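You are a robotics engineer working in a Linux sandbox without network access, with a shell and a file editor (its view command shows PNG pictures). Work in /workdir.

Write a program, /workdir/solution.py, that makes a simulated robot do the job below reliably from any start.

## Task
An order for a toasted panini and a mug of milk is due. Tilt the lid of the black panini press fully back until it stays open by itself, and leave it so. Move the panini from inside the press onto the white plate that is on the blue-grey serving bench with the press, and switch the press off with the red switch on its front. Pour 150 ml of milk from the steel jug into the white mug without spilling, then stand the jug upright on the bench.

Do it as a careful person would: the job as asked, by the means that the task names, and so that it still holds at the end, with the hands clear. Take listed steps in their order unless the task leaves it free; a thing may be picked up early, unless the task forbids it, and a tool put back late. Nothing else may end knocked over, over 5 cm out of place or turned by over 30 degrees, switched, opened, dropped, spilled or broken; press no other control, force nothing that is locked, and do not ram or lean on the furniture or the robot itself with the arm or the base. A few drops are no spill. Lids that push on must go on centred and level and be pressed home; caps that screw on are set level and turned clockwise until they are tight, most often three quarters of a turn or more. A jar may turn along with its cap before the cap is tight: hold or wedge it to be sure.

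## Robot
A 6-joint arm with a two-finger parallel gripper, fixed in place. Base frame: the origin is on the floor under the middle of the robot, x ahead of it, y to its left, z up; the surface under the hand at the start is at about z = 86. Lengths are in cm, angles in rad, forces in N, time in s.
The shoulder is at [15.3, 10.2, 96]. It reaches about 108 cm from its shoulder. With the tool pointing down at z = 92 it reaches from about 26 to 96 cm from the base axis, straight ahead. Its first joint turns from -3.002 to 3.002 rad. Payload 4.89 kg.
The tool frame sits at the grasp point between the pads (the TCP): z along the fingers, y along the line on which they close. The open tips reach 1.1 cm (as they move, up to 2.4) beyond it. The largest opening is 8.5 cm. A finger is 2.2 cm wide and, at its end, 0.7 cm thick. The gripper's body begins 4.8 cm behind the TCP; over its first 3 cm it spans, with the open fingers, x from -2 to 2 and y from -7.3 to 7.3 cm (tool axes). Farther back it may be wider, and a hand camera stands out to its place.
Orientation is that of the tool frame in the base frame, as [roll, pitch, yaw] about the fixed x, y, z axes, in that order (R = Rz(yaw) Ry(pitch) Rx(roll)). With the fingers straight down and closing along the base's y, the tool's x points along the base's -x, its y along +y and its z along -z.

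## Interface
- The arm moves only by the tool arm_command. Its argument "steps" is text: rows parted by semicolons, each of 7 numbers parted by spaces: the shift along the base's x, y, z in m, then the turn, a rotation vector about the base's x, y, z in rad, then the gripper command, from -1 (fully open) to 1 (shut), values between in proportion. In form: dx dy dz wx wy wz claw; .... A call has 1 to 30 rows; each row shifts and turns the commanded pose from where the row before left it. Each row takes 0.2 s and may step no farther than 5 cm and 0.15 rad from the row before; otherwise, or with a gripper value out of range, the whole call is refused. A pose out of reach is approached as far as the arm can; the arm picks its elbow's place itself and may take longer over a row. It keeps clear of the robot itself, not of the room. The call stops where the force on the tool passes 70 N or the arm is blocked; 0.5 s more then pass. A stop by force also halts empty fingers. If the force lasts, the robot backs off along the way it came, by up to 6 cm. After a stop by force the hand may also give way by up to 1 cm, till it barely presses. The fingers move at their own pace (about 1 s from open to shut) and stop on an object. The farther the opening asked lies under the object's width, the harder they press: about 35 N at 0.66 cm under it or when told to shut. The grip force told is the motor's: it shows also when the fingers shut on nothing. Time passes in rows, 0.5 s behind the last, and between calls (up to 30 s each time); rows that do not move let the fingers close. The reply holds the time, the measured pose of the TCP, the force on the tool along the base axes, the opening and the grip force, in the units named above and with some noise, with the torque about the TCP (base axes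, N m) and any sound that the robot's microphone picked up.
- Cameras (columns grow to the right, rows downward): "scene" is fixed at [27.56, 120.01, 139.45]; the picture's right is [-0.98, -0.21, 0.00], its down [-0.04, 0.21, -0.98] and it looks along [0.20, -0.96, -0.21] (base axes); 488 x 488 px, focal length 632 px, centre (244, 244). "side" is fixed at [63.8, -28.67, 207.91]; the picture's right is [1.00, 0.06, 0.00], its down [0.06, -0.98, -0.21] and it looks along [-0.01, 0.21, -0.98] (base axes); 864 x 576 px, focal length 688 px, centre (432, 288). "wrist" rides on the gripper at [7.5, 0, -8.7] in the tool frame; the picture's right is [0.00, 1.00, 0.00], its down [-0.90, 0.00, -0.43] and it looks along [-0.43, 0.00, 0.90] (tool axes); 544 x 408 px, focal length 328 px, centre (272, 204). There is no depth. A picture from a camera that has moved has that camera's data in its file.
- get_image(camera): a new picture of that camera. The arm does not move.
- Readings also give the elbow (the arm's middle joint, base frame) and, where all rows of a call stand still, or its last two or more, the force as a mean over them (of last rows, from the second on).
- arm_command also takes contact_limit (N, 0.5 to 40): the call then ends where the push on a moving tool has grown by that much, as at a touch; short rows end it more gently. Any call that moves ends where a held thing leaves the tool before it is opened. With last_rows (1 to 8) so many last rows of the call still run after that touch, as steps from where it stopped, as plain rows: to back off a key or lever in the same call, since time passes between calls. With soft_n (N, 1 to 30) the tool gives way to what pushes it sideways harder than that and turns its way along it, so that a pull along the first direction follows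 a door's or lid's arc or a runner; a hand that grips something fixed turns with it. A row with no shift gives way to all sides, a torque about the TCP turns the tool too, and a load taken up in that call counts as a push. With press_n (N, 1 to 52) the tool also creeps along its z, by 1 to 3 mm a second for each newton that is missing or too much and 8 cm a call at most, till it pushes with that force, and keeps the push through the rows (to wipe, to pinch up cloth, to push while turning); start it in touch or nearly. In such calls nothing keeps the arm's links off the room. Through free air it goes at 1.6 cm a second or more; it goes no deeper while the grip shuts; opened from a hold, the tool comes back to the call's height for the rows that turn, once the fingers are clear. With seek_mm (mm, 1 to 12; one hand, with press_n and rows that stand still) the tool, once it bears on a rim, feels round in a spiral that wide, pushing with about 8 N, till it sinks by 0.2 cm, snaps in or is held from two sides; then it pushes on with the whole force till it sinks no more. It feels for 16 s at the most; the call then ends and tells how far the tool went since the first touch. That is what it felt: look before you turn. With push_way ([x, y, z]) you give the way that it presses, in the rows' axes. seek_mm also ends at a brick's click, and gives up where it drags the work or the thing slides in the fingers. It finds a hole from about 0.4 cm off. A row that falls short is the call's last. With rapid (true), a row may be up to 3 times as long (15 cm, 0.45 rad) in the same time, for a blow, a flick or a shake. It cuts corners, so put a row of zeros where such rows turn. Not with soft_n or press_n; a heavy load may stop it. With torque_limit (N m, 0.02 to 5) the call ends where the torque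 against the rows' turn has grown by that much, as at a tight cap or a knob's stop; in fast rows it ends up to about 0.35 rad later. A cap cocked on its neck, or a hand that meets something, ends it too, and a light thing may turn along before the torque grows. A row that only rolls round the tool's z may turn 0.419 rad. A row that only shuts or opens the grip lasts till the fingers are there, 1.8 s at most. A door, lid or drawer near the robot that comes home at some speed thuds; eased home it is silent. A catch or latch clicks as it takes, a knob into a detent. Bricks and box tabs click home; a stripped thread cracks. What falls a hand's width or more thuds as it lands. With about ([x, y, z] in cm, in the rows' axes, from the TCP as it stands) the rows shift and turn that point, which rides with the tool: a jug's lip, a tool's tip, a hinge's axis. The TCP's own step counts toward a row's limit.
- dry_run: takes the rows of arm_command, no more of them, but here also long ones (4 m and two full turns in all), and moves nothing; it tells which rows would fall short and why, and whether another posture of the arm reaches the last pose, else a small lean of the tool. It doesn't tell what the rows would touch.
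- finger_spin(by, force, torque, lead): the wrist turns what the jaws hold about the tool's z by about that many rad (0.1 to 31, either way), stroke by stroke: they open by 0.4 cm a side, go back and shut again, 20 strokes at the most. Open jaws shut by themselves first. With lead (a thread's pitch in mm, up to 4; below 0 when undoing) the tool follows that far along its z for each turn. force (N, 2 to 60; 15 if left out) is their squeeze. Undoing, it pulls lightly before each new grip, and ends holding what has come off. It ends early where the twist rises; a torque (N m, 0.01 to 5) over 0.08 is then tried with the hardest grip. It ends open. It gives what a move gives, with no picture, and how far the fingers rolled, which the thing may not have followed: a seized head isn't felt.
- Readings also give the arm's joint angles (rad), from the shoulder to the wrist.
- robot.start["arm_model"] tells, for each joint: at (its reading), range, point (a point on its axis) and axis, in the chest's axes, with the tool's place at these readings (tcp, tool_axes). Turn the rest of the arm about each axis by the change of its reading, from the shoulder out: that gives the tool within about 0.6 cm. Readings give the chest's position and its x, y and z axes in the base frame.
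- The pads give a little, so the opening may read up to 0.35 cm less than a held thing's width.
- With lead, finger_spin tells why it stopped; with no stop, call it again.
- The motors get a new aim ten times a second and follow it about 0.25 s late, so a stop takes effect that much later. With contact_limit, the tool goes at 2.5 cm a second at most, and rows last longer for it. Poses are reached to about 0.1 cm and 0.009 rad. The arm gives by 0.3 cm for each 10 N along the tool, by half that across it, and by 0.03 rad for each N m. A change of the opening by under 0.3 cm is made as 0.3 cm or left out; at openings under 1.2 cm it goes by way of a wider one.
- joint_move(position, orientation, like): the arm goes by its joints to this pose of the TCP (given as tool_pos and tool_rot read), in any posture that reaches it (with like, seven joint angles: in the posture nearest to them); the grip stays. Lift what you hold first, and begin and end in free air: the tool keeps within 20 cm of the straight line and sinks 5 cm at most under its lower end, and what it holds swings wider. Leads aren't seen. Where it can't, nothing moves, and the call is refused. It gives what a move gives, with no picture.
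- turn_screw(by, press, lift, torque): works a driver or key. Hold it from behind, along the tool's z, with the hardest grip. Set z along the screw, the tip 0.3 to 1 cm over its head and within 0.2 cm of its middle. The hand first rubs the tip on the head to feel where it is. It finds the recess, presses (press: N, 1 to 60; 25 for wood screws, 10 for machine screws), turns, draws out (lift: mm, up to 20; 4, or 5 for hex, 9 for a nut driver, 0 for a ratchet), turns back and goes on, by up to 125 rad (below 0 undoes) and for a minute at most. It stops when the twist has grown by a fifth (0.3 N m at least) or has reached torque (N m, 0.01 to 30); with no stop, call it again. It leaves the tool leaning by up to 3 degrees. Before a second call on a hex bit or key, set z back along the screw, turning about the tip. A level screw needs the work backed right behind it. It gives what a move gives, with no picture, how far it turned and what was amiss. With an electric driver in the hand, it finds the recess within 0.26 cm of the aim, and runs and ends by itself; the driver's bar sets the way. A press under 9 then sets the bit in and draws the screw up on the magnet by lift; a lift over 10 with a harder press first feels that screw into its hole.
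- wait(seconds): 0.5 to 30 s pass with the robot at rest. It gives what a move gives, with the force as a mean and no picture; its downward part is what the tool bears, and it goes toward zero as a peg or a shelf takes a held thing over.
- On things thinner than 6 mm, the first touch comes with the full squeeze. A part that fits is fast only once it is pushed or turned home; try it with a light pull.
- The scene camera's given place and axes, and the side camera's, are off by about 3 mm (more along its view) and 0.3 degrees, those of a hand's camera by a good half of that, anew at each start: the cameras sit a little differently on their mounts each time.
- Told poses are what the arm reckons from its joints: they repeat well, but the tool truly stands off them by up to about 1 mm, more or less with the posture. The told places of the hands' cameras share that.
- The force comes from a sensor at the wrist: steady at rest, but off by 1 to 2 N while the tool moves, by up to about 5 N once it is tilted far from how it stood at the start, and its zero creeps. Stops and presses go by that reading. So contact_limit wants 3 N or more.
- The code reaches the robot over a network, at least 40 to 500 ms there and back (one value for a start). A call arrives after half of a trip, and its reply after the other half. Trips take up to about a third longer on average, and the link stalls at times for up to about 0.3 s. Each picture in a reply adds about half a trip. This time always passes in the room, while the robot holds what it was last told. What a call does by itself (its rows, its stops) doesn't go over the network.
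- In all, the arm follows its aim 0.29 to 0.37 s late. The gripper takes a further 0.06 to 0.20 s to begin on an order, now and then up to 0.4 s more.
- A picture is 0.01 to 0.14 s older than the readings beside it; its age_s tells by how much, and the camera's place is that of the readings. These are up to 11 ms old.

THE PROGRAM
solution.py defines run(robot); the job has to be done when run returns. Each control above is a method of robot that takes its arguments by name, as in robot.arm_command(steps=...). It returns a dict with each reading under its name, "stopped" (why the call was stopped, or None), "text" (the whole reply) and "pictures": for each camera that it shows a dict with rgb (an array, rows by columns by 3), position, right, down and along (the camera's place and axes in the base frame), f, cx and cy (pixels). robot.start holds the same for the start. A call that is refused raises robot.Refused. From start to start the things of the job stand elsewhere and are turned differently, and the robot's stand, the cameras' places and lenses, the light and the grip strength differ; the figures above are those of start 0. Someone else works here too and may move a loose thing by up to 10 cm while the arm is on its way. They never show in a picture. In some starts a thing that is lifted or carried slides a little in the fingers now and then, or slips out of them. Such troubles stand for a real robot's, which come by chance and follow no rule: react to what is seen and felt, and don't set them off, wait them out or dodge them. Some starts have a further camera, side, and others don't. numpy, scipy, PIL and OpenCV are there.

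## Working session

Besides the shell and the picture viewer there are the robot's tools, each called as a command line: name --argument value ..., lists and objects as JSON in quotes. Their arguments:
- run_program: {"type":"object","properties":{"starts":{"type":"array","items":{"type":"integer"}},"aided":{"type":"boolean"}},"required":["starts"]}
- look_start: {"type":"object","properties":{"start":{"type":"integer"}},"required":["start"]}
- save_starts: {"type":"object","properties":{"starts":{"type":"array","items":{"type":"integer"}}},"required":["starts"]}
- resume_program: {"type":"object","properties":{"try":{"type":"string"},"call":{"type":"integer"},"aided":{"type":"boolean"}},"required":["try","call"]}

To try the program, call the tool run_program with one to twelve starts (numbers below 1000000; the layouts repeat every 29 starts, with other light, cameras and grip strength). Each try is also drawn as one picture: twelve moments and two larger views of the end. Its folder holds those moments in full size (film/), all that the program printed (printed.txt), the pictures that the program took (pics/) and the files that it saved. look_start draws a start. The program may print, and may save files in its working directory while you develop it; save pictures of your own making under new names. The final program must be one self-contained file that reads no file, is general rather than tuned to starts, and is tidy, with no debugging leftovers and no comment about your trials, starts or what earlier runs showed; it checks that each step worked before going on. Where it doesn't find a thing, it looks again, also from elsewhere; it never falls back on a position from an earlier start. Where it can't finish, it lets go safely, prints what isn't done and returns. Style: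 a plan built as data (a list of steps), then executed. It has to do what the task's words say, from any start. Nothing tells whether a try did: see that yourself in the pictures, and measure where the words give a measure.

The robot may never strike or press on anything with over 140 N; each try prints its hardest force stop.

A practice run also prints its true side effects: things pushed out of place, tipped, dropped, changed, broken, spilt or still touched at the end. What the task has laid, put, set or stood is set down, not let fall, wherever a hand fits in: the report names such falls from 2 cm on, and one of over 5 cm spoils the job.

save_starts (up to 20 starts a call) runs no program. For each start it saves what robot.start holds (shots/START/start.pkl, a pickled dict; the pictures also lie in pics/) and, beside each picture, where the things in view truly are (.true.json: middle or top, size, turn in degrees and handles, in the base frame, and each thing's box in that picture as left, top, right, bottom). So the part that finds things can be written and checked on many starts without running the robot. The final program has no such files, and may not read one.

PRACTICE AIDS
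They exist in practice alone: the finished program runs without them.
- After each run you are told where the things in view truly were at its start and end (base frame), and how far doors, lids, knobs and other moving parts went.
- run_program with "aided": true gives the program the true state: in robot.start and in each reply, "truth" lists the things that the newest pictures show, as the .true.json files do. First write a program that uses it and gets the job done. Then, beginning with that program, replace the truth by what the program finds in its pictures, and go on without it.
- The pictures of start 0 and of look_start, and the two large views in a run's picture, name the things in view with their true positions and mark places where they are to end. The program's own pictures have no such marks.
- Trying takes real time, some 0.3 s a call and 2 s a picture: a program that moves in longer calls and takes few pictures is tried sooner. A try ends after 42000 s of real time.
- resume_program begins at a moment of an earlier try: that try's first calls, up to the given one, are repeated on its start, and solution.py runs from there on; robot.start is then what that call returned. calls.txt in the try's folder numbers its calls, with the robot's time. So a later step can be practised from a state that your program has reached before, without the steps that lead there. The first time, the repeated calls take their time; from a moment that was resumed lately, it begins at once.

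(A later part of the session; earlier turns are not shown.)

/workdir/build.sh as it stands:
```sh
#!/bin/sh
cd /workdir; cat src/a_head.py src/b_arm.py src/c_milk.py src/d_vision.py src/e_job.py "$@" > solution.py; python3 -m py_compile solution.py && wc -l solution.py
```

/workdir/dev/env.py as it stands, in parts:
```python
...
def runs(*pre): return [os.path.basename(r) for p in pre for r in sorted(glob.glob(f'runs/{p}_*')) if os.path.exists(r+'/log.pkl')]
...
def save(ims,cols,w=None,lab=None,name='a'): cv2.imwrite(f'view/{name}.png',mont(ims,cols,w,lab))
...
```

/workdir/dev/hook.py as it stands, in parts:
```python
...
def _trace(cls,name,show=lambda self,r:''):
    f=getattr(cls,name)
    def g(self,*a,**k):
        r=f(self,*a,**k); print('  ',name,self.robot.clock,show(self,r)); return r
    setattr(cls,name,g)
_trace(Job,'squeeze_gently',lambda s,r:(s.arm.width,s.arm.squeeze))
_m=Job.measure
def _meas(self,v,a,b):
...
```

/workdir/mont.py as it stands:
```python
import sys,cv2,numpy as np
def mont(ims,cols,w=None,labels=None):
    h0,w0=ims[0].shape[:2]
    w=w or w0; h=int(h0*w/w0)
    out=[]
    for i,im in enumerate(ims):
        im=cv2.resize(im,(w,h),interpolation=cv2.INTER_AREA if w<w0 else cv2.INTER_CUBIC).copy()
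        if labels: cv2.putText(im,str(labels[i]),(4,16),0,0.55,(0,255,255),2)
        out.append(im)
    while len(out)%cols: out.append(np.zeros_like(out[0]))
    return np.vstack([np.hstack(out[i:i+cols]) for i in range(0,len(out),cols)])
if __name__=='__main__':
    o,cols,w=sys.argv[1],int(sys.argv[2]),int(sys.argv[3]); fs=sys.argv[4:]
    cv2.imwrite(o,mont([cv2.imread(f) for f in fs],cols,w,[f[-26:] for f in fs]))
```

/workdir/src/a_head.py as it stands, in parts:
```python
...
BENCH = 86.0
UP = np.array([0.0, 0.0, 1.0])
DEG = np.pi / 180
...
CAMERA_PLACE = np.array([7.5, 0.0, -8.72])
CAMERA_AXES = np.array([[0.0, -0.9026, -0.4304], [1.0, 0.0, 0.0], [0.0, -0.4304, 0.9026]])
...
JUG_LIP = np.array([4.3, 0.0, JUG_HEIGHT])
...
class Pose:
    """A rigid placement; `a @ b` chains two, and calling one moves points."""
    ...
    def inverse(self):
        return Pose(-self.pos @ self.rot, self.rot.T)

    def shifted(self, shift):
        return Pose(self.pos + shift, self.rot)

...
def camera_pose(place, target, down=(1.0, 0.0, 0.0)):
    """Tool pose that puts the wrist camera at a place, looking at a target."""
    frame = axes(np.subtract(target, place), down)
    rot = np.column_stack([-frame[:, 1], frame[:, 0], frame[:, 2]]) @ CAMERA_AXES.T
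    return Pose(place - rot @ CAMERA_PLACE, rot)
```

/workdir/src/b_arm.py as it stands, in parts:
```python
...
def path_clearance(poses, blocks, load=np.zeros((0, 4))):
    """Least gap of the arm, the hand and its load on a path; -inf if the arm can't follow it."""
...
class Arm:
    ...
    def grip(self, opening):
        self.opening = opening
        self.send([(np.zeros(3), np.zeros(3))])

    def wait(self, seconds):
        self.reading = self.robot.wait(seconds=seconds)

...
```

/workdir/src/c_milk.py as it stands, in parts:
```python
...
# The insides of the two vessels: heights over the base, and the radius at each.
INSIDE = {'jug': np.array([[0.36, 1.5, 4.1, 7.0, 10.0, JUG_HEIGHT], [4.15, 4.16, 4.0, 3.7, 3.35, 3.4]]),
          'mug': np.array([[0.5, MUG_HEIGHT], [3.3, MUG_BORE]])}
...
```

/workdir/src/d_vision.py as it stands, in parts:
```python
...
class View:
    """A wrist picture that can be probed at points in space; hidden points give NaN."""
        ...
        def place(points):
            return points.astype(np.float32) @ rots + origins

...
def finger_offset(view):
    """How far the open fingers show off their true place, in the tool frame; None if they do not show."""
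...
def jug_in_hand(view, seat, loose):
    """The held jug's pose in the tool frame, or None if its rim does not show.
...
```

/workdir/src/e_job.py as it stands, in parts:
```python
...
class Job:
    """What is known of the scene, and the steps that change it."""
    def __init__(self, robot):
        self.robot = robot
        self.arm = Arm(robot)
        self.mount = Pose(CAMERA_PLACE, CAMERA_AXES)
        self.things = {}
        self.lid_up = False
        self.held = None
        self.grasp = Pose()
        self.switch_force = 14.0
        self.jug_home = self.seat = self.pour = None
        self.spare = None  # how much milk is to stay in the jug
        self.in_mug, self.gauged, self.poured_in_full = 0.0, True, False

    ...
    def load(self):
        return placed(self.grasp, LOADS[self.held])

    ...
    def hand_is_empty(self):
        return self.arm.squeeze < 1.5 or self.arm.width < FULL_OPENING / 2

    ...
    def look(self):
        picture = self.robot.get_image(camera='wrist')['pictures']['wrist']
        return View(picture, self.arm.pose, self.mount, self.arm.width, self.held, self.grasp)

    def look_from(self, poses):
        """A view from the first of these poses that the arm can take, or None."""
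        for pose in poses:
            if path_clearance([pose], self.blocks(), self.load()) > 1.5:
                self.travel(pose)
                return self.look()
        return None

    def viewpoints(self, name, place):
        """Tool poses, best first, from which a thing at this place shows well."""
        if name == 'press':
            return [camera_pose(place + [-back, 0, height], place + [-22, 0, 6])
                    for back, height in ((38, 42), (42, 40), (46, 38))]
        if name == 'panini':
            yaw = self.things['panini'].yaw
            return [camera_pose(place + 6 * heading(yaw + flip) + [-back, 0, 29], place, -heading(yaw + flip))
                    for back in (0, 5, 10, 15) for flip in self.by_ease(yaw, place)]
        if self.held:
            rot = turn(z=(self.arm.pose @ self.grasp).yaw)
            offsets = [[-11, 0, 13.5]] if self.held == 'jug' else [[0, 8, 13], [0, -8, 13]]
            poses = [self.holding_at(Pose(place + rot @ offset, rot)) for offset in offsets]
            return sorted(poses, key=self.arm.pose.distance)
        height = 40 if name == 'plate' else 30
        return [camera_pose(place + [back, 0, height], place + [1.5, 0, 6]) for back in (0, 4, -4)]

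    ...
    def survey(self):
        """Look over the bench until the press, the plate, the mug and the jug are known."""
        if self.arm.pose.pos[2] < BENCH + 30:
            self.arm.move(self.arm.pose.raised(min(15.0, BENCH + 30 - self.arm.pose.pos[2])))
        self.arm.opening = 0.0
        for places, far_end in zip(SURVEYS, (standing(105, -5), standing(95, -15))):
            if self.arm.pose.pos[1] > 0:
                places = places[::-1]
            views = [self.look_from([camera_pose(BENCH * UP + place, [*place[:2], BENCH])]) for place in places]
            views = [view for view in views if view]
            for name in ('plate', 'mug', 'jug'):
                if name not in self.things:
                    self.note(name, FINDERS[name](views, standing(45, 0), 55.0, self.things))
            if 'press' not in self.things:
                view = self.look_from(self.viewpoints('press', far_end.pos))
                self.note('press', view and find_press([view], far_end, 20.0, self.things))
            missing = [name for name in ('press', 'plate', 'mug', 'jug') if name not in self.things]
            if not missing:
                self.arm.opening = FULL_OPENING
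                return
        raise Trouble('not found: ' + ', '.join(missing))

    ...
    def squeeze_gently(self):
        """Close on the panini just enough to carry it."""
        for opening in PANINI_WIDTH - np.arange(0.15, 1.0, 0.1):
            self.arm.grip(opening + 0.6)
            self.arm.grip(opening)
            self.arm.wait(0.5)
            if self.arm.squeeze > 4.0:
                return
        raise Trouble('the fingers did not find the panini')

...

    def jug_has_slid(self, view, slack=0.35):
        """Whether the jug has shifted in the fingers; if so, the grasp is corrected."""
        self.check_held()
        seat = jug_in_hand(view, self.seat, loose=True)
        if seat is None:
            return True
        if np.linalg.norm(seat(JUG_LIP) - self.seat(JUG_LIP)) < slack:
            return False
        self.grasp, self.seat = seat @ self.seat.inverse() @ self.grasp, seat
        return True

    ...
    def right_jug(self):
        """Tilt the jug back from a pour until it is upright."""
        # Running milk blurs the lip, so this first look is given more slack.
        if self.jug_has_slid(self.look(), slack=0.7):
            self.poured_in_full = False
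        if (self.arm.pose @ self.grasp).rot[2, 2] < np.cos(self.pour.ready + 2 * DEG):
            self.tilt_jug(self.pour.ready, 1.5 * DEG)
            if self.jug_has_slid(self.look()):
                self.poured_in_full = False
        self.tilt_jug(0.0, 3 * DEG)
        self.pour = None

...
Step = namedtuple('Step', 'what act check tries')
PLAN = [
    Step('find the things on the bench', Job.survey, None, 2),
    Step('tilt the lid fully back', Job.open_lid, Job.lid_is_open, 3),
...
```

```bash
cd /workdir && sed -n 320,392p src/e_job.py; cat dev/env.py; cat dev/t_fing.py; cat dev/logs.py; ls dev runs
```

```text
    # -- the switch

    def see_switch(self):
        """The rocker's pose, and whether the lamp beside it is lit."""
        press = self.things['press']
        for back, side in ((14, 0), (19, 0), (14, -5), (14, 5)):
            view = self.look_from([camera_pose(press(LAMP + [-back, side, 24]), press(LAMP + [-1, side, 0]))])
            rocker, lit = find_switch(view, press) if view else (None, False)
            if rocker:
                return rocker, lit
        raise Trouble('the switch was not found')

    def switch_off(self):
        rocker, lit = self.see_switch()
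        if not lit:
            return
        rot = axes([np.sin(22 * DEG), 0, -np.cos(22 * DEG)], [-1, 0, 0])
        tip = rot @ [-1.1, 0, 2.4]
        before, pressed = (rocker @ Pose([x, 0, 0.6] - tip, rot) for x in (-2.0, 0.9))
        self.arm.opening = 0.0
        self.travel(before.raised(12))
        self.arm.move(before.raised(2), step=3)
        self.arm.move(before, step=1)
        self.arm.feel(pressed, self.switch_force, step=0.15)
        self.switch_force = min(1.45 * self.switch_force, 40.0)
        self.arm.move(before, step=1)
        self.arm.move(before.raised(12), step=3)
        self.arm.opening = FULL_OPENING

    def press_is_off(self):
        return not self.see_switch()[1]

    # -- the jug

    def measure(self, vessel, least, most):
        """Millilitres in the standing jug or mug, from slanted looks at its inner wall."""
        pose = self.locate(vessel)
        mouth = pose.pos + INSIDE[vessel][0, -1] * UP
        poses = [camera_pose(mouth - 8.5 * heading(way) + 13.6 * UP, mouth - 1.5 * UP, heading(way))
                 for way in np.arctan2(pose.pos[1], pose.pos[0]) + np.array([-145, -55, 35, 125]) * DEG]
        views = [self.look_from([pose]) for pose in poses]
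        amount = milk_in(vessel, [view for view in views if view], pose, least, most)
        if amount is None:
            raise Trouble('the level in the %s could not be seen' % vessel)
        return amount

    def take_jug(self):
        jug = self.things['jug']
        # The body is round, so the hand may sit a little askew where its last joint needs that.
        for skew in (0, 4, -4, 8, -8, 12, -12):
            offset = Pose(rot=turn(z=skew * DEG)) @ JUG_GRIP
            if path_clearance([(jug @ offset).raised(h) for h in (8, 4, 0)], self.blocks(['jug'])) > 0.3:
                break
        else:
            raise Trouble('the jug stands where the hand cannot take it')
        self.travel((jug @ offset).raised(8))
        seen = self.spot('jug', self.look(), 3.0)
        if seen is None or seen.distance(jug) > 0.8:
            raise Trouble('the jug has moved')
        jug = self.things['jug'] = Pose(seen.pos, jug.rot)
        grip = jug @ offset
        self.arm.move(grip.raised(6), step=2)
        touched = self.arm.feel(grip.raised(1), 3, step=0.5) or self.arm.feel(grip.raised(-0.7), 3, step=0.25)
        settled = touched and self.arm.pose.pos[2] < grip.pos[2] + 0.15
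        if not settled or jug_in_hand(self.look(), self.arm.pose.inverse() @ jug, loose=False) is None:
            self.arm.move(grip.raised(8), step=2)
            raise Trouble('the fingers did not settle round the jug')
        self.arm.grip(0.0)
        self.held, self.grasp, self.jug_home = 'jug', self.arm.pose.inverse() @ jug, jug
        self.seat = None if self.hand_is_empty() else jug_in_hand(self.look(), self.grasp, loose=False)
        if self.seat is None:
            self.release()
import sys,glob,os,re,time
sys.path.insert(0,'/workdir/dev'); os.chdir('/workdir')
from logs import load,mont
for _f in ['src/a_head.py','src/b_arm.py','src/c_milk.py']+(['src/d_vision.py'] if os.path.exists('src/d_vision.py') else []): exec(compile(open(_f).read(),_f,'exec'))
exec(open('dev/hook.py').read().split('class Spy')[0])
def runs(*pre): return [os.path.basename(r) for p in pre for r in sorted(glob.glob(f'runs/{p}_*')) if os.path.exists(r+'/log.pkl')]
def entries(pat,*pre):
    for r in runs(*pre):
        for i,l in enumerate(load(r)):
            if re.search(pat,l['tag']): l['name']=f'{r[:3]}_{r[9:]}:{i}'; yield l
def view(l,off=0): return View(l['P'],Pose(l['p'],l['R']),Pose(l.get('mount',CAMERA_PLACE)-off,CAMERA_AXES),l['width'],l['held'],Pose(*l['grasp']))
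def proj(P,X):
    d=np.asarray(X,float)-P['position']; z=d@P['along']
    return np.stack([P['cx']+P['f']*(d@P['right'])/z,P['cy']+P['f']*(d@P['down'])/z],-1)-.5
def rect(P,pose,half,s=20,gain=1.):
    g=np.arange(-half,half,1/s); X=pose(np.stack(np.broadcast_arrays(g[None,:],-g[:,None],0.),-1))
    uv=proj(P,X).astype(np.float32); return np.clip(cv2.remap(P['rgb'][...,::-1].copy(),uv[...,0],uv[...,1],cv2.INTER_CUBIC)*gain,0,255).astype(np.uint8)
def save(ims,cols,w=None,lab=None,name='a'): cv2.imwrite(f'view/{name}.png',mont(ims,cols,w,lab))
def draw(l,pts,z=1,im=None,col=(0,255,0)):
    if im is None: im=cv2.resize(l['P']['rgb'][...,::-1].copy(),None,fx=z,fy=z,interpolation=cv2.INTER_CUBIC)
    for u,v in (proj(l['P'],pts).reshape(-1,2)+.5)*z-.5:
        if abs(u)<5000 and abs(v)<5000: cv2.circle(im,(int(round(u)),int(round(v))),1,col,-1)
    return im
exec(open('dev/env.py').read())
_fit=fit; S=[]
def fit(*a,**k): r=_fit(*a,**k); S.append(r[1]); return r
OFF={}
for r in runs('014','015','016','019','024'):
    L=[l for l in load(r) if l['width']>8.4 and not l['held']][:14]; E=[]
    for l in L:
        o=finger_offset(view(l)); E.append([*(o if o is not None else [np.nan]*3),S[-1]])
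    E=np.array(E); m=np.nanmedian(E,0); OFF[r]=m[:3]; err=np.abs(E[:,:3]-m[:3]).max(1)
    print(r,m.round(2),'minscore',E[:,3].min().round(2),'bad',[(round(e,2),round(s,2)) for e,s in zip(err,E[:,3]) if not e<.08])
print(np.mean(list(OFF.values()),0),np.std(list(OFF.values()),0))
pickle.dump(OFF,open('dev/off.pkl','wb'))
import pickle,cv2,numpy as np,sys
sys.path.insert(0,'/workdir')
from mont import mont
def load(run):
    out=[]
    with open(f'/workdir/runs/{run}/log.pkl','rb') as f:
        while True:
            try: out.append(pickle.load(f))
            except EOFError: break
    return out[0] if isinstance(out[0],list) else out
if __name__=='__main__':
    import re
    runs=sys.argv[1].split(','); sel=sys.argv[2]; cols=int(sys.argv[3]); w=int(sys.argv[4]); ims=[]; lab=[]
    for r in runs:
        L=load(r)
        idx=eval(sel) if sel[0] in '[r' and not sel.startswith('read') else [i for i,l in enumerate(L) if re.search(sel,l['tag'])]
        for i in idx: ims.append(L[i]['P']['rgb'][...,::-1]); lab.append(f"{r[9:]}:{i} {L[i]['tag'][:30]}")
    cv2.imwrite('/workdir/view/'+(sys.argv[5] if len(sys.argv)>5 else 'a')+'.png',mont(ims,cols,w,lab))
dev:
base.py
collect.py
dump.py
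e1.py
e10.py
e11.py
e2.py
e3.py
e4.py
e5.py
e6.py
e7.py
e8.py
e9.py
env.py
hook.py
kin.py
layouts.pkl
logs.py
mock.py
off.pkl
stub_vision.py
t_cal.py
t_find.py
t_fing.py
t_hand.py
t_level.py
t_lid.py
t_pan.py
t_press.py
t_press2.py
t_prof.py
t_rim.py
t_swing.py
t_wall.py

runs:
003_start0
004_start0
005_start0
006_start1
006_start21
006_start4
007_start0
008_start0
009_start0
009_start22
010_start0
011_start0
012_start0
013_start0
014_start1
014_start23
014_start28
014_start4
015_start29
015_start37
015_start40
015_start42
015_start47
015_start48
015_start50
015_start53
016_start0
016_start1
017_start0
018_start0
019_start2
019_start3
019_start5
019_start6
019_start7
019_start8
020_start7
021_start7
022_start7
023_start7
024_start10
024_start11
024_start12
024_start13
024_start6
024_start9
```

```bash
cd /workdir && cat > dev/t_fing2.py <<'EOF'
exec(open('dev/env.py').read())
_fit=fit; S=[]
def fit(*a,**k): r=_fit(*a,**k); S.append(r[1]); return r
OFF=pickle.load(open('dev/off.pkl','rb')); ims=[]; lab=[]
by={int(k.split('start')[1]):v for k,v in OFF.items()}
for s in range(40):
    d=pickle.load(open(f'shots/{s}/start.pkl','rb'))
    tool=Pose(d['tool_pos'],Rotation.from_euler('xyz',d['tool_rot']).as_matrix())
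    v=View(d['pictures']['wrist'],tool,Pose(CAMERA_PLACE,CAMERA_AXES),d['width'],None,Pose())
    t=time.time(); o=finger_offset(v)
    print(s,None if o is None else o.round(2),round(S[-1],2),by[s].round(2) if s in by else '',round(time.time()-t,2),np.round(d['tool_pos']))
    if s<12: ims.append(d['pictures']['wrist']['rgb'][...,::-1]); lab.append(str(s))
save(ims,4,340,lab)
EOF
python3 dev/t_fing2.py
```

```text
0 [-0.02  0.07  0.17] 0.59 [-0.02  0.06  0.15] 0.05 [ 37. -11. 137.]
1 [-0.05  0.02 -0.04] 0.67 [-0.01  0.01 -0.01] 0.04 [ 35.  17. 138.]
2 None 0.54 [-0.01  0.02 -0.03] 0.04 [ 33. -20. 143.]
3 None 0.4 [ 0.19 -0.05 -0.13] 0.04 [ 27. -39. 133.]
4 [ 0.08 -0.13  0.06] 0.75 [ 0.1  -0.12  0.05] 0.05 [ 34. -19. 133.]
5 [ 0.2  -0.02  0.02] 0.61 [ 0.21 -0.02  0.08] 0.05 [ 34.  33. 133.]
6 [ 0.08 -0.11 -0.26] 0.59 [ 0.15 -0.13 -0.16] 0.04 [ 35.  17. 133.]
7 [ 0.05 -0.05 -0.14] 0.64 [ 0.07 -0.06 -0.11] 0.04 [ 38.   6. 133.]
8 None 0.55 [-0.02  0.01  0.02] 0.03 [ 32. -21. 133.]
9 [ 0.12 -0.18  0.03] 0.7 [ 0.12 -0.17 -0.02] 0.04 [ 38.  -8. 136.]
10 [-0.02  0.18 -0.25] 0.75 [-0.01  0.18 -0.26] 0.03 [ 37. -11. 138.]
11 None 0.4 [ 0.2  -0.26  0.  ] 0.03 [ 24. -31. 139.]
12 [-0.06 -0.03 -0.07] 0.78 [-0.1  -0.02 -0.02] 0.03 [ 39.  -4. 133.]
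13 [-0.07  0.12 -0.19] 0.6 [-0.11  0.11 -0.17] 0.04 [ 33. -20. 133.]
14 [ 0.05  0.03 -0.15] 0.68  0.04 [ 44.  -5. 133.]
15 [-0.08 -0.1   0.04] 0.71  0.04 [ 38.  -8. 136.]
16 None 0.54  0.04 [ 33. -21. 135.]
17 [-0.07  0.16 -0.01] 0.72  0.04 [ 38.  -9. 133.]
18 [ 0.3  -0.01  0.29] 0.56  0.03 [ 37.  12. 136.]
19 [ 0.19  0.   -0.43] 0.65  0.04 [ 35.  17. 133.]
20 None 0.43  0.04 [ 29. -37. 133.]
21 [0.1  0.08 0.11] 0.65  0.04 [ 37.  11. 133.]
22 [0.06 0.04 0.17] 0.63  0.03 [ 37.  10. 138.]
23 [ 0.06  0.33 -0.09] 0.67 [ 0.05  0.33 -0.08] 0.03 [ 37.  10. 133.]
24 [ 0.27  0.07 -0.54] 0.63  0.03 [ 33.  21. 133.]
25 None 0.25  0.04 [ 28. -27. 133.]
26 [-0.03 -0.33 -0.23] 0.78  0.04 [ 39.  -2. 133.]
27 [ 0.14  0.01 -0.18] 0.64  0.05 [ 33. -20. 135.]
28 None 0.4 [-0.02 -0.06  0.  ] 0.03 [ 26. -29. 138.]
29 None 0.25 [-0.08  0.    0.32] 0.03 [ 26. -29. 140.]
30 [ 0.2   0.07 -0.34] 0.76  0.04 [ 37. -11. 133.]
31 None 0.35  0.04 [ 28. -27. 133.]
32 None 0.33  0.04 [ 24. -30. 138.]
33 [-0.04 -0.03  0.18] 0.69  0.05 [ 37. -13. 133.]
34 [ 0.1  -0.07  0.05] 0.63  0.03 [ 38.  -7. 133.]
35 None 0.52  0.04 [ 36. -15. 133.]
36 [-0.15  0.19 -0.03] 0.76  0.04 [ 35. -17. 137.]
37 None 0.42 [0.   0.12 0.13] 0.04 [ 28. -27. 133.]
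38 [-0.01  0.01 -0.08] 0.65  0.04 [ 38.  -7. 133.]
39 [ 0.04  0.04 -0.07] 0.58  0.04 [ 36.  15. 133.]
```

View /workdir/view/a.png

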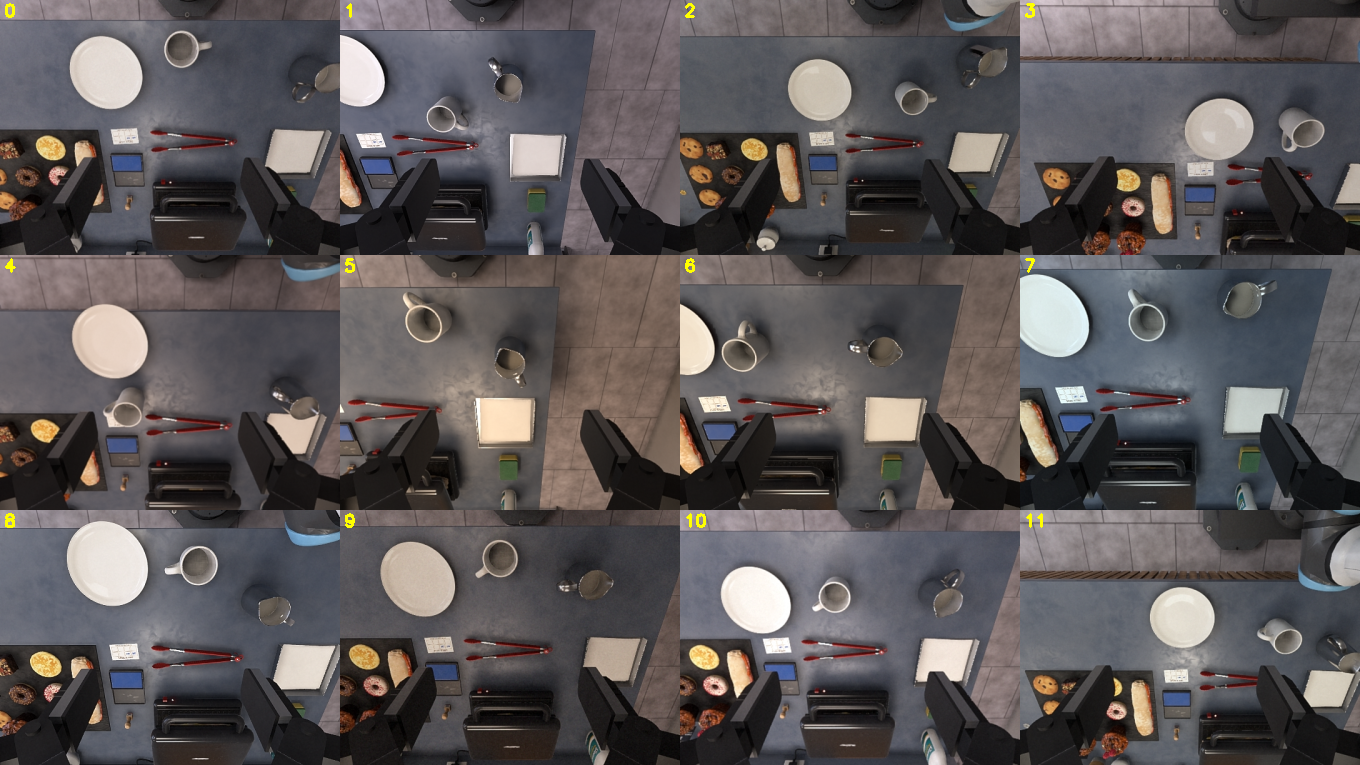

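```bash
cd /workdir && cat > dev/t_m.py <<'EOF'
exec(open('dev/env.py').read())
M=[]
for s in range(40):
    d=pickle.load(open(f'shots/{s}/start.pkl','rb'))
    tool=Pose(d['tool_pos'],Rotation.from_euler('xyz',d['tool_rot']).as_matrix()); P=d['pictures']['wrist']
    m=tool.inverse()@Pose(P['position'],np.column_stack([P['right'],P['down'],P['along']]))
    M.append([*m.pos,*(Rotation.from_matrix(m.rot@CAMERA_AXES.T).as_rotvec()/DEG),P['f'],P['cx'],P['cy']])
M=np.array(M); print(M.mean(0).round(3),M.std(0).round(3),np.ptp(M,axis=0).round(3))
for x in (30,34,38):
  for y in (-15,0,15):
    p=camera_pose(np.array([x,y,BENCH+30.]),[x,y,BENCH]); print(x,y,p.pos.round(1),path_clearance([p],[]))
    v=p@Pose(CAMERA_PLACE,CAMERA_AXES); 
    for q in ([-1.1,4.25,-1.6],[1,4.25,1.1]):
        d=p(q)-v.pos; print('   ',(v.pos+d*(BENCH-v.pos[2])/d[2]).round(0))
EOF
python3 dev/t_m.py
```

```text
[ 7.505e+00 -1.400e-02 -8.733e+00  1.900e-02  1.300e-02  3.200e-02
  3.277e+02  2.720e+02  2.040e+02] [0.08  0.069 0.016 0.067 0.064 0.062 0.    0.    0.   ] [0.27  0.228 0.07  0.271 0.281 0.327 0.    0.    0.   ]
30 -15 [ 33.  -15.  104.9] 3.0
    [44. -2. 86.]
    [34. -4. 86.]
30 0 [ 33.    0.  104.9] 3.0
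    [44. 13. 86.]
    [34. 11. 86.]
30 15 [ 33.   15.  104.9] 3.0
    [44. 28. 86.]
    [34. 26. 86.]
34 -15 [ 37.  -15.  104.9] 3.0
    [48. -2. 86.]
    [38. -4. 86.]
34 0 [ 37.    0.  104.9] 3.0
    [48. 13. 86.]
    [38. 11. 86.]
34 15 [ 37.   15.  104.9] 3.0
    [48. 28. 86.]
    [38. 26. 86.]
38 -15 [ 41.  -15.  104.9] 3.0
    [52. -2. 86.]
    [42. -4. 86.]
38 0 [ 41.    0.  104.9] 3.0
    [52. 13. 86.]
    [42. 11. 86.]
38 15 [ 41.   15.  104.9] 3.0
    [52. 28. 86.]
    [42. 26. 86.]
```

```bash
cd /workdir && python3 - <<'EOF'
import re
def sub(f,a,b):
    s=open(f).read(); assert s.count(a)==1,(f,a,s.count(a)); open(f,'w').write(s.replace(a,b))
e='src/e_job.py'
sub(e,'''    def viewpoints(self, name, place):''','''    def look_down(self, x, y, height):
        return self.look_from([camera_pose(np.array([x, y, BENCH + height]), [x, y, BENCH])])

    def align_camera(self):
        """Correct the camera's place on the hand by where the open fingers show against the bench."""
        views = [self.look_down(33.0, y, 36) for y in (-12, 0, 12)]
        offsets = [offset for offset in map(finger_offset, filter(None, views)) if offset is not None]
        if offsets:
            self.mount = self.mount.shifted(-np.median(offsets, axis=0))

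    def viewpoints(self, name, place):''')
sub(e,'''            views = [self.look_from([camera_pose(BENCH * UP + place, [*place[:2], BENCH])]) for place in places]
            views = [view for view in views if view]
''','''            views = list(filter(None, [self.look_down(*place) for place in places]))
''')
sub(e,'''    Step('find the things''','''    Step('align the camera', Job.align_camera, None, 2),
    Step('find the things''')
sub(e,'np.arange(0.15, 1.0, 0.1)','np.arange(0.15, 1.0, 0.06)')
sub(e,'''    def jug_has_slid(self, view, slack=0.35):''','''    def jug_has_slid(self, view):''')
sub(e,'''        if np.linalg.norm(seat(JUG_LIP) - self.seat(JUG_LIP)) < slack:
            return False
        self.grasp, self.seat = seat @ self.seat.inverse() @ self.grasp, seat
''','''        # The jug tapers, so a true slide along it also shows in the opening.
        slack = 0.35 if abs(self.arm.width - self.seat_width) > 0.05 else 0.7
        swung = seat.rot[:, 2] @ self.seat.rot[:, 2] < np.cos(2.5 * DEG)
        if not swung and np.linalg.norm(seat(JUG_LIP) - self.seat(JUG_LIP)) < slack:
            return False
        self.grasp = seat @ self.seat.inverse() @ self.grasp
        self.seat, self.seat_width = seat, self.arm.width
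''')
sub(e,'''        self.seat = None if self.hand_is_empty() else jug_in_hand(self.look(), self.grasp, loose=False)
''','''        self.seat = None if self.hand_is_empty() else jug_in_hand(self.look(), self.grasp, loose=False)
        self.seat_width = self.arm.width
''')
sub(e,'''        self.jug_home = self.seat = self.pour = None
''','''        self.jug_home = self.pour = None
        self.seat = self.seat_width = None  # where the held jug shows in the hand, and the opening then
''')
sub(e,'''        # Running milk blurs the lip, so this first look is given more slack.
        if self.jug_has_slid(self.look(), slack=0.7):''','''        if self.jug_has_slid(self.look()):''')
sub('src/c_milk.py','[[0.36, 1.5','[[0.4, 1.5')
h='dev/hook.py'
sub(h,'''_m=Job.measure''','''_trace(Job,'align_camera',lambda s,r:(s.mount.pos-CAMERA_PLACE).round(2))
_m=Job.measure''')
EOF
./build.sh dev/hook.py
cat > dev/t_w.py <<'EOF'
exec(open('dev/env.py').read())
for r in runs('019','024'):
    print(r,[l['width'] for l in load(r) if l['held']=='jug'])
EOF
python3 dev/t_w.py
```

```text
1438 solution.py
019_start2 [7.75, 7.75, 7.75, 7.75, 7.75, 7.75, 7.69, 7.75, 7.75, 7.75, 7.75, 7.72, 7.72, 7.72, 7.75, 7.75, 7.75, 7.75, 7.75, 7.75, 7.75]
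019_start3 [7.75, 7.75, 7.75, 7.75, 7.75, 7.75, 7.75]
019_start5 [7.96, 7.76, 7.76, 7.76, 7.76, 7.72, 7.72, 7.76, 7.76, 7.76, 7.72, 7.72, 7.72, 7.72, 7.76, 7.4, 7.4, 7.4, 7.76, 7.76, 7.76, 7.76, 7.76, 7.76, 7.76]
019_start6 []
019_start7 [7.75, 7.75, 7.75, 7.75, 7.75, 7.75, 7.75, 7.8, 7.75, 7.75, 7.75, 7.75, 7.75, 7.75]
019_start8 [7.75, 7.75, 7.75, 7.75, 7.75, 7.75, 7.75, 7.75, 7.75, 7.75, 7.75, 7.75, 7.75, 7.75]
024_start10 [7.77, 7.77, 7.77, 7.77, 7.77, 7.77, 7.77, 7.77, 7.77, 7.77, 7.77, 7.77, 7.77, 7.77, 7.77]
024_start11 [7.75, 7.75, 7.75, 7.75, 7.75, 7.75, 7.75]
024_start12 [7.75, 7.75, 7.75, 7.75, 7.75, 7.75, 7.75, 7.75, 7.63, 7.63, 7.47, 7.75, 7.75, 7.69, 7.69, 7.69, 7.69, 7.75, 7.6, 7.6, 7.6, 7.75, 7.75, 7.75, 7.75, 7.75, 7.75, 7.75]
024_start13 [7.77, 7.77, 7.77, 7.77, 7.77, 7.77, 7.68]
024_start6 [7.75, 7.75, 7.75, 7.75, 7.75, 7.75, 7.75]
024_start9 [7.77, 7.77, 7.77, 7.77, 7.77, 7.77, 7.69, 7.77, 7.77, 7.77, 7.77, 7.77, 7.77, 7.77]
```

```bash
cd /workdir && python3 - <<'EOF'
def sub(f,a,b):
    s=open(f).read(); assert s.count(a)==1,(f,a,s.count(a)); open(f,'w').write(s.replace(a,b))
sub('src/e_job.py','''        self.arm.grip(0.0)
        self.held,''','''        self.arm.grip(0.0)
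        self.arm.wait(0.5)
        self.held,''')
EOF
./build.sh dev/hook.py
```

```text
1439 solution.py
```

run_program --starts '[72,73,74,75,76,77,78,79]'

```text
start 72: the program ran to its end; ended at 258 s after 121 calls; force stops 0; side effects: none; picture: runs/025_start72/film.png
truly, at the start (base frame, cm): panini press lid middle [85.4, -12.0, 97.9], turned to 11.5 degrees (shut 0.0, open 100.0); cheese panini middle [83.0, -12.0, 93.6], turned 0.0 degrees; side plate middle [39.5, -35.7, 87.0], turned 16.0 degrees; panini press switch middle [72.9, -23.0, 88.7], turned to 7.0 degrees (shut -7.0, open 7.0); steel milk jug middle [35.3, 21.5, 91.5], turned -119.0 degrees; mug middle [37.7, -6.9, 90.7], turned -142.0 degrees; serving bench top [65.0, -63.3, 86.0], turned -90.0 degrees
truly, at the end (base frame, cm): panini press lid middle [102.8, -12.0, 106.1], turned to 100.0 degrees (shut 0.0, open 100.0); cheese panini middle [39.2, -35.7, 89.7], turned 0.0 degrees; side plate middle [39.5, -35.7, 87.0], turned 16.0 degrees; panini press switch middle [72.9, -23.0, 88.8], turned to -7.0 degrees (shut -7.0, open 7.0); steel milk jug middle [35.3, 21.7, 91.5], turned -118.0 degrees; mug middle [37.7, -6.9, 90.7], turned -142.0 degrees; serving bench top [65.0, -63.3, 86.0], turned -90.0 degrees; tongs middle [59.0, -13.6, 87.5], turned -90.0 degrees; paper napkin middle [62.1, 20.8, 86.4], its own corners [[54.5, 29.2, 86.4], [53.7, 13.2, 86.4], [69.7, 12.4, 86.4], [70.5, 28.4, 86.4]], 100% lying open; paper napkin middle [62.7, 20.8, 86.2], its own corners [[55.0, 29.1, 86.2], [54.4, 13.1, 86.2], [70.4, 12.5, 86.2], [71.0, 28.5, 86.2]], 100% lying open; paper napkin middle [62.4, 21.2, 86.3], its own corners [[54.3, 29.0, 86.3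], [54.5, 13.1, 86.3], [70.5, 13.3, 86.3], [70.3, 29.3, 86.3]], 100% lying open; paper napkin middle [63.0, 21.2, 86.2], its own corners [[54.7, 28.9, 86.2], [55.3, 12.9, 86.2], [71.3, 13.5, 86.2], [70.7, 29.5, 86.2]], 100% lying open; napkin tray middle [63.0, 21.0, 87.1], turned -90.0 degrees
truly, parts that move: panini press lid turns from 0 (shut) to 100 (open) degrees: 11.5 at the start, 11.5 to 100 on the way, 100 at the end; panini press switch turns from -7 (shut) to 7 (open) degrees: 7 at the start, -7 to 7 on the way, -7 at the end; spray bottle trigger turns from 0 (shut) to 20 (open) degrees: -0 at the start, -0 to -0 on the way, -0 at the end
lies 0.91 |  squeeze_gently 73.9 (6.24, 5.0) | heard click 112.5 | measure jug 209.4 137.4 | poured to 76.9 193.1 7.74 27.9 | measure mug 152.1 249.8 | The mug holds about 152 ml. | DONE 8

start 73: the program ran to its end; ended at 233 s after 119 calls; force stops 0; side effects: none; picture: runs/025_start73/film.png
truly, at the start (base frame, cm): panini press lid middle [85.4, -7.0, 97.9], turned to 11.5 degrees (shut 0.0, open 100.0); cheese panini middle [83.0, -7.0, 93.6], turned 0.0 degrees; side plate middle [33.4, -26.6, 87.0], turned 162.0 degrees; panini press switch middle [72.9, -18.0, 88.7], turned to 7.0 degrees (shut -7.0, open 7.0); steel milk jug middle [28.3, 29.8, 91.5], turned 93.0 degrees; mug middle [40.4, -1.3, 90.7], turned -108.0 degrees; serving bench top [65.0, -58.3, 86.0], turned -90.0 degrees
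truly, at the end (base frame, cm): panini press lid middle [102.8, -7.0, 106.1], turned to 100.0 degrees (shut 0.0, open 100.0); cheese panini middle [33.2, -26.8, 89.7], turned 16.0 degrees; side plate middle [33.4, -26.6, 87.0], turned 162.0 degrees; panini press switch middle [72.9, -18.1, 88.8], turned to -7.0 degrees (shut -7.0, open 7.0); steel milk jug middle [28.4, 29.8, 91.5], turned 93.0 degrees; mug middle [40.4, -1.3, 90.7], turned -108.0 degrees; serving bench top [65.0, -58.3, 86.0], turned -90.0 degrees; tongs middle [59.0, -8.6, 87.5], turned -90.0 degrees; paper napkin middle [62.1, 25.8, 86.4], its own corners [[54.5, 34.2, 86.4], [53.7, 18.2, 86.4], [69.7, 17.4, 86.4], [70.5, 33.4, 86.4]], 100% lying open; paper napkin middle [62.7, 25.8, 86.2], its own corners [[55.0, 34.1, 86.2], [54.4, 18.1, 86.2], [70.4, 17.5, 86.2], [71.0, 33.5, 86.2]], 100% lying open; paper napkin middle [62.4, 26.2, 86.3], its own corners [[54.3, 34.0, 86.3], [54.5, 18.1, 86.3], [70.5, 18.3, 86.3], [70.3, 34.3, 86.3]], 100% lying open; paper napkin middle [63.0, 26.2, 86.2], its own corners [[54.7, 33.9, 86.2], [55.3, 17.9, 86.2], [71.3, 18.5, 86.2], [70.7, 34.5, 86.2]], 100% lying open; napkin tray middle [63.0, 26.0, 87.1], turned -90.0 degrees
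truly, parts that move: panini press lid turns from 0 (shut) to 100 (open) degrees: 11.5 at the start, 11.5 to 100 on the way, 100 at the end; panini press switch turns from -7 (shut) to 7 (open) degrees: 7 at the start, -7 to 7 on the way, -7 at the end
lies 0.93 |  squeeze_gently 72.9 (6.23, 5.4) | heard click 110.3 | measure jug 208.8 133.9 | poured to 76.9 178.4 7.77 33.1 | measure mug 152.1 223.4 | The mug holds about 152 ml. | DONE 8

start 74: the program ran to its end; ended at 251 s after 123 calls; force stops 0; side effects: none; picture: runs/025_start74/film.png
truly, at the start (base frame, cm): panini press lid middle [90.4, -7.0, 97.9], turned to 11.5 degrees (shut 0.0, open 100.0); cheese panini middle [88.0, -7.0, 93.6], turned 0.0 degrees; side plate middle [36.3, -29.2, 87.0], turned 105.0 degrees; steel milk jug middle [43.9, 23.6, 91.5], turned 146.0 degrees; mug middle [34.4, 0.4, 90.7], turned -89.0 degrees; serving bench top [70.0, -58.3, 86.0], turned -90.0 degrees
truly, at the end (base frame, cm): panini press lid middle [107.9, -7.0, 106.1], turned to 100.0 degrees (shut 0.0, open 100.0); cheese panini middle [36.4, -29.0, 89.7], turned -30.0 degrees; side plate middle [36.3, -29.2, 87.0], turned 105.0 degrees; steel milk jug middle [44.1, 23.7, 91.5], turned 146.0 degrees; mug middle [34.4, 0.4, 90.7], turned -89.0 degrees; serving bench top [70.0, -58.3, 86.0], turned -90.0 degrees; tongs middle [64.0, -8.6, 87.5], turned -90.0 degrees
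truly, parts that move: panini press lid turns from 0 (shut) to 100 (open) degrees: 11.5 at the start, 11.5 to 100 on the way, 100 at the end; spray bottle trigger turns from 0 (shut) to 20 (open) degrees: -0 at the start, -0 to -0 on the way, -0 at the end; panini press switch turns from -7 (shut) to 7 (open) degrees: 7 at the start, -7 to 7 on the way, -7 at the end
lies 0.93 |  squeeze_gently 80.3 (6.24, 5.0) | heard click 120.2 | measure jug 203.6 144.2 | poured to 77.7 193.2 7.77 30.5 | measure mug 156.4 241.9 | The mug holds about 156 ml. | DONE 8

start 75: the program ran to its end; ended at 102 s after 54 calls; force stops 0; side effects: none; picture: runs/025_start75/film.png
truly, at the start (base frame, cm): panini press lid middle [90.4, -2.0, 97.9], turned to 11.5 degrees (shut 0.0, open 100.0); cheese panini middle [88.0, -2.0, 93.6], turned 0.0 degrees; side plate middle [41.6, -29.7, 87.0], turned 6.0 degrees; panini press switch middle [77.9, -13.0, 88.7], turned to 7.0 degrees (shut -7.0, open 7.0); steel milk jug middle [34.7, 10.5, 91.5], turned -85.0 degrees; mug middle [51.5, -10.3, 90.7], turned -10.0 degrees; serving bench top [70.0, -53.3, 86.0], turned -90.0 degrees
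truly, at the end (base frame, cm): panini press lid middle [107.8, -2.0, 106.1], turned to 100.0 degrees (shut 0.0, open 100.0); cheese panini middle [95.1, -3.1, 93.7], turned 0.0 degrees; side plate middle [41.6, -29.7, 87.0], turned 6.0 degrees; panini press switch middle [77.9, -13.0, 88.7], turned to 7.0 degrees (shut -7.0, open 7.0); steel milk jug middle [34.7, 10.5, 91.5], turned -85.0 degrees; mug middle [51.5, -10.3, 90.7], turned -10.0 degrees; serving bench top [70.0, -53.3, 86.0], turned -90.0 degrees; tongs middle [64.0, -3.6, 87.5], turned -90.0 degrees; loyalty card middle [61.5, -25.5, 86.0], turned -87.0 degrees
truly, parts that move: panini press lid turns from 0 (shut) to 100 (open) degrees: 11.5 at the start, 11.5 to 100 on the way, 100 at the end; panini press switch turns from -7 (shut) to 7 (open) degrees: 7 at the start, 7 to 7 on the way, 7 at the end; spray bottle trigger turns from 0 (shut) to 20 (open) degrees: -0 at the start, -0 to -0 on the way, -0 at the end
move the panini onto the plate: the panini has moved | move the panini onto the plate: the panini lies where the hand cannot take it | move the panini onto the plate: the panini lies where the hand cannot take it | move the panini onto the plate: the panini lies where the hand cannot take it | move the panini onto the plate: the panini lies where the hand cannot take it | move the panini onto the plate: the panini lies where the hand cannot take it | NOT DONE: move the panini onto the plate; switch the press off; pour the milk into the mug; stand the jug on the bench; take the hand clear | DONE 3

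start 76: the program ran to its end; ended at 242 s after 124 calls; force stops 0; side effects: none; picture: runs/025_start76/film.png
truly, at the start (base frame, cm): panini press lid middle [90.4, -7.0, 97.9], turned to 11.5 degrees (shut 0.0, open 100.0); cheese panini middle [88.0, -7.0, 93.6], turned 0.0 degrees; side plate middle [39.2, -32.5, 87.0], turned -170.0 degrees; panini press switch middle [77.9, -18.0, 88.7], turned to 7.0 degrees (shut -7.0, open 7.0); steel milk jug middle [45.9, 7.0, 91.5], turned -161.0 degrees; mug middle [41.6, -9.6, 90.7], turned 44.0 degrees; serving bench top [70.0, -58.3, 86.0], turned -90.0 degrees
truly, at the end (base frame, cm): panini press lid middle [107.8, -7.0, 106.1], turned to 100.0 degrees (shut 0.0, open 100.0); cheese panini middle [39.5, -32.4, 89.7], turned -44.0 degrees; side plate middle [39.2, -32.5, 87.0], turned -170.0 degrees; panini press switch middle [77.9, -18.0, 88.8], turned to -7.0 degrees (shut -7.0, open 7.0); steel milk jug middle [46.1, 7.1, 91.5], turned -161.0 degrees; mug middle [41.6, -9.6, 90.7], turned 44.0 degrees; serving bench top [70.0, -58.3, 86.0], turned -90.0 degrees; tongs middle [64.0, -8.6, 87.5], turned -90.0 degrees
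truly, parts that move: panini press lid turns from 0 (shut) to 100 (open) degrees: 11.5 at the start, 11.5 to 100 on the way, 100 at the end; panini press switch turns from -7 (shut) to 7 (open) degrees: 7 at the start, -7 to 7 on the way, -7 at the end; spray bottle trigger turns from 0 (shut) to 20 (open) degrees: -0 at the start, -0 to -0 on the way, -0 at the end
lies 0.93 |  squeeze_gently 70.0 (6.24, 5.0) | heard click 102.1 | measure jug 187.6 123.1 | poured to 80.4 178.4 7.75 23.4 | measure mug 144.3 235.8 | The mug holds about 144 ml. | DONE 8

start 77: the program ran to its end; ended at 274 s after 131 calls; force stops 0; side effects: none; picture: runs/025_start77/film.png
truly, at the start (base frame, cm): panini press lid middle [90.4, -7.0, 97.9], turned to 11.5 degrees (shut 0.0, open 100.0); cheese panini middle [88.0, -7.0, 93.6], turned 0.0 degrees; side plate middle [45.0, -29.4, 87.0], turned 79.0 degrees; panini press switch middle [77.9, -18.0, 88.7], turned to 7.0 degrees (shut -7.0, open 7.0); steel milk jug middle [32.4, -3.6, 91.5], turned -72.0 degrees; mug middle [53.5, -1.8, 90.7], turned 4.0 degrees; serving bench top [70.0, -58.3, 86.0], turned -90.0 degrees
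truly, at the end (base frame, cm): panini press lid middle [107.8, -7.0, 106.1], turned to 100.0 degrees (shut 0.0, open 100.0); cheese panini middle [45.1, -29.2, 89.7], turned 0.0 degrees; side plate middle [45.0, -29.4, 87.0], turned 80.0 degrees; panini press switch middle [77.9, -18.0, 88.8], turned to -7.0 degrees (shut -7.0, open 7.0); steel milk jug middle [32.3, -3.6, 91.5], turned -72.0 degrees; mug middle [53.5, -1.8, 90.7], turned 4.0 degrees; serving bench top [70.0, -58.3, 86.0], turned -90.0 degrees; tongs middle [64.0, -8.6, 87.5], turned -90.0 degrees
truly, parts that move: panini press lid turns from 0 (shut) to 100 (open) degrees: 11.5 at the start, 11.5 to 100 on the way, 100 at the end; panini press switch turns from -7 (shut) to 7 (open) degrees: 7 at the start, -7 to 7 on the way, -7 at the end; spray bottle trigger turns from 0 (shut) to 20 (open) degrees: -0 at the start, -0 to -0 on the way, -0 at the end
lies 0.03 | move the panini onto the plate: the way down to the panini is not free | lies 0.92 |  squeeze_gently 97.7 (6.28, 4.4) | heard click 138.0 | measure jug 196.7 163.9 | poured to 78.8 214.0 7.77 21.7 | measure mug 160.0 265.5 | The mug holds about 160 ml. | DONE 8

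start 78: the program ran to its end; ended at 218 s after 120 calls; force stops 0; side effects: none; picture: runs/025_start78/film.png
truly, at the start (base frame, cm): panini press lid middle [85.4, -12.0, 97.9], turned to 11.5 degrees (shut 0.0, open 100.0); cheese panini middle [83.0, -12.0, 93.6], turned 0.0 degrees; side plate middle [42.1, -38.5, 87.0], turned 81.0 degrees; panini press switch middle [72.9, -23.0, 88.7], turned to 7.0 degrees (shut -7.0, open 7.0); steel milk jug middle [36.2, 10.3, 91.5], turned 87.0 degrees; mug middle [44.9, -16.9, 90.7], turned 12.0 degrees
truly, at the end (base frame, cm): panini press lid middle [102.8, -12.0, 106.1], turned to 100.0 degrees (shut 0.0, open 100.0); cheese panini middle [42.1, -38.3, 89.7], turned 16.0 degrees; side plate middle [42.1, -38.5, 87.0], turned 81.0 degrees; panini press switch middle [73.0, -23.1, 88.8], turned to -7.0 degrees (shut -7.0, open 7.0); steel milk jug middle [36.1, 10.2, 91.5], turned 87.0 degrees; mug middle [44.9, -16.9, 90.7], turned 12.0 degrees; tongs middle [59.0, -13.6, 87.5], turned -90.0 degrees; paper napkin middle [62.1, 20.8, 86.4], its own corners [[54.5, 29.2, 86.4], [53.7, 13.2, 86.4], [69.7, 12.4, 86.4], [70.5, 28.4, 86.4]], 100% lying open; paper napkin middle [62.7, 20.8, 86.2], its own corners [[55.0, 29.1, 86.2], [54.4, 13.1, 86.2], [70.4, 12.5, 86.2], [71.0, 28.5, 86.2]], 100% lying open; paper napkin middle [62.4, 21.2, 86.3], its own corners [[54.3, 29.0, 86.3], [54.5, 13.1, 86.3], [70.5, 13.3, 86.3], [70.3, 29.3, 86.3]], 100% lying open; paper napkin middle [63.0, 21.2, 86.2], its own corners [[54.7, 28.9, 86.2], [55.3, 12.9, 86.2], [71.3, 13.5, 86.2], [70.7, 29.5, 86.2]], 100% lying open; napkin tray middle [63.0, 21.0, 87.1], turned -90.0 degrees
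truly, parts that move: panini press lid turns from 0 (shut) to 100 (open) degrees: 11.5 at the start, 11.5 to 100 on the way, 100 at the end; panini press switch turns from -7 (shut) to 7 (open) degrees: 7 at the start, -7 to 7 on the way, -7 at the end; spray bottle trigger turns from 0 (shut) to 20 (open) degrees: -0 at the start, -0 to -0 on the way, -0 at the end
lies 0.93 |  squeeze_gently 67.5 (6.23, 5.2) | heard click 102.2 | measure jug 193.5 124.8 | poured to 79.4 167.8 7.77 37.8 | measure mug 149.2 211.2 | The mug holds about 149 ml. | DONE 8

start 79: the program ran to its end; ended at 230 s after 117 calls; force stops 0; side effects: none; picture: runs/025_start79/film.png
truly, at the start (base frame, cm): panini press lid middle [95.4, -7.0, 97.9], turned to 11.5 degrees (shut 0.0, open 100.0); cheese panini middle [93.0, -7.0, 93.6], turned 0.0 degrees; side plate middle [47.2, -22.8, 87.0], turned 156.0 degrees; panini press switch middle [82.9, -18.0, 88.7], turned to 7.0 degrees (shut -7.0, open 7.0); steel milk jug middle [38.2, 28.9, 91.5], turned 52.0 degrees; mug middle [37.7, 8.6, 90.7], turned 42.0 degrees; serving bench top [75.0, -58.3, 86.0], turned -90.0 degrees
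truly, at the end (base frame, cm): panini press lid middle [112.9, -7.0, 106.1], turned to 100.0 degrees (shut 0.0, open 100.0); cheese panini middle [47.2, -22.6, 89.7], turned 1.0 degrees; side plate middle [47.2, -22.8, 87.0], turned 156.0 degrees; panini press switch middle [83.0, -18.1, 88.8], turned to -7.0 degrees (shut -7.0, open 7.0); steel milk jug middle [38.2, 28.9, 91.5], turned 52.0 degrees; mug middle [37.7, 8.6, 90.7], turned 42.0 degrees; serving bench top [75.0, -58.3, 86.0], turned -90.0 degrees; tongs middle [69.0, -8.6, 87.5], turned -90.0 degrees
truly, parts that move: panini press lid turns from 0 (shut) to 100 (open) degrees: 11.5 at the start, 11.5 to 100 on the way, 100 at the end; panini press switch turns from -7 (shut) to 7 (open) degrees: 7 at the start, -7 to 7 on the way, -7 at the end
lies 0.92 |  squeeze_gently 68.8 (6.29, 4.4) | heard click 107.0 | measure jug 194.6 131.2 | poured to 79.2 176.3 7.75 34.3 | measure mug 150.8 221.5 | The mug holds about 151 ml. | DONE 8
```

```bash
cd /workdir && cat runs/025_start75/calls.txt | cut -c1-150 | sed -n 20,60p; python3 dev/logs.py 025_start75 'lid_is_open|panini' 3 500; ls runs/025_start75/film
```

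```text
20 29.9 s arm_command
21 31.0 s arm_command
22 37.7 s arm_command
23 42.0 s arm_command
24 43.5 s wait
25 45.5 s arm_command
26 48.8 s arm_command
27 48.9 s get_image
28 51.9 s arm_command
29 52.0 s get_image
30 55.7 s arm_command
31 55.8 s get_image
32 57.4 s arm_command
33 57.5 s get_image
34 61.2 s arm_command
35 61.3 s get_image
36 65.0 s arm_command
37 65.1 s get_image
38 68.8 s arm_command
39 68.9 s get_image
40 72.6 s arm_command
41 72.7 s get_image
42 76.5 s arm_command
43 76.5 s get_image
44 80.3 s arm_command
45 80.3 s get_image
46 84.1 s arm_command
47 84.2 s get_image
48 88.6 s arm_command
49 88.7 s get_image
50 93.3 s arm_command
51 93.4 s get_image
52 97.8 s arm_command
53 97.9 s get_image
54 102.3 s arm_command
00_0s.png
01_6s.png
02_20s.png
03_26s.png
04_38s.png
05_49s.png
06_56s.png
07_69s.png
08_76s.png
09_84s.png
10_102s.png
11_102s.png
```

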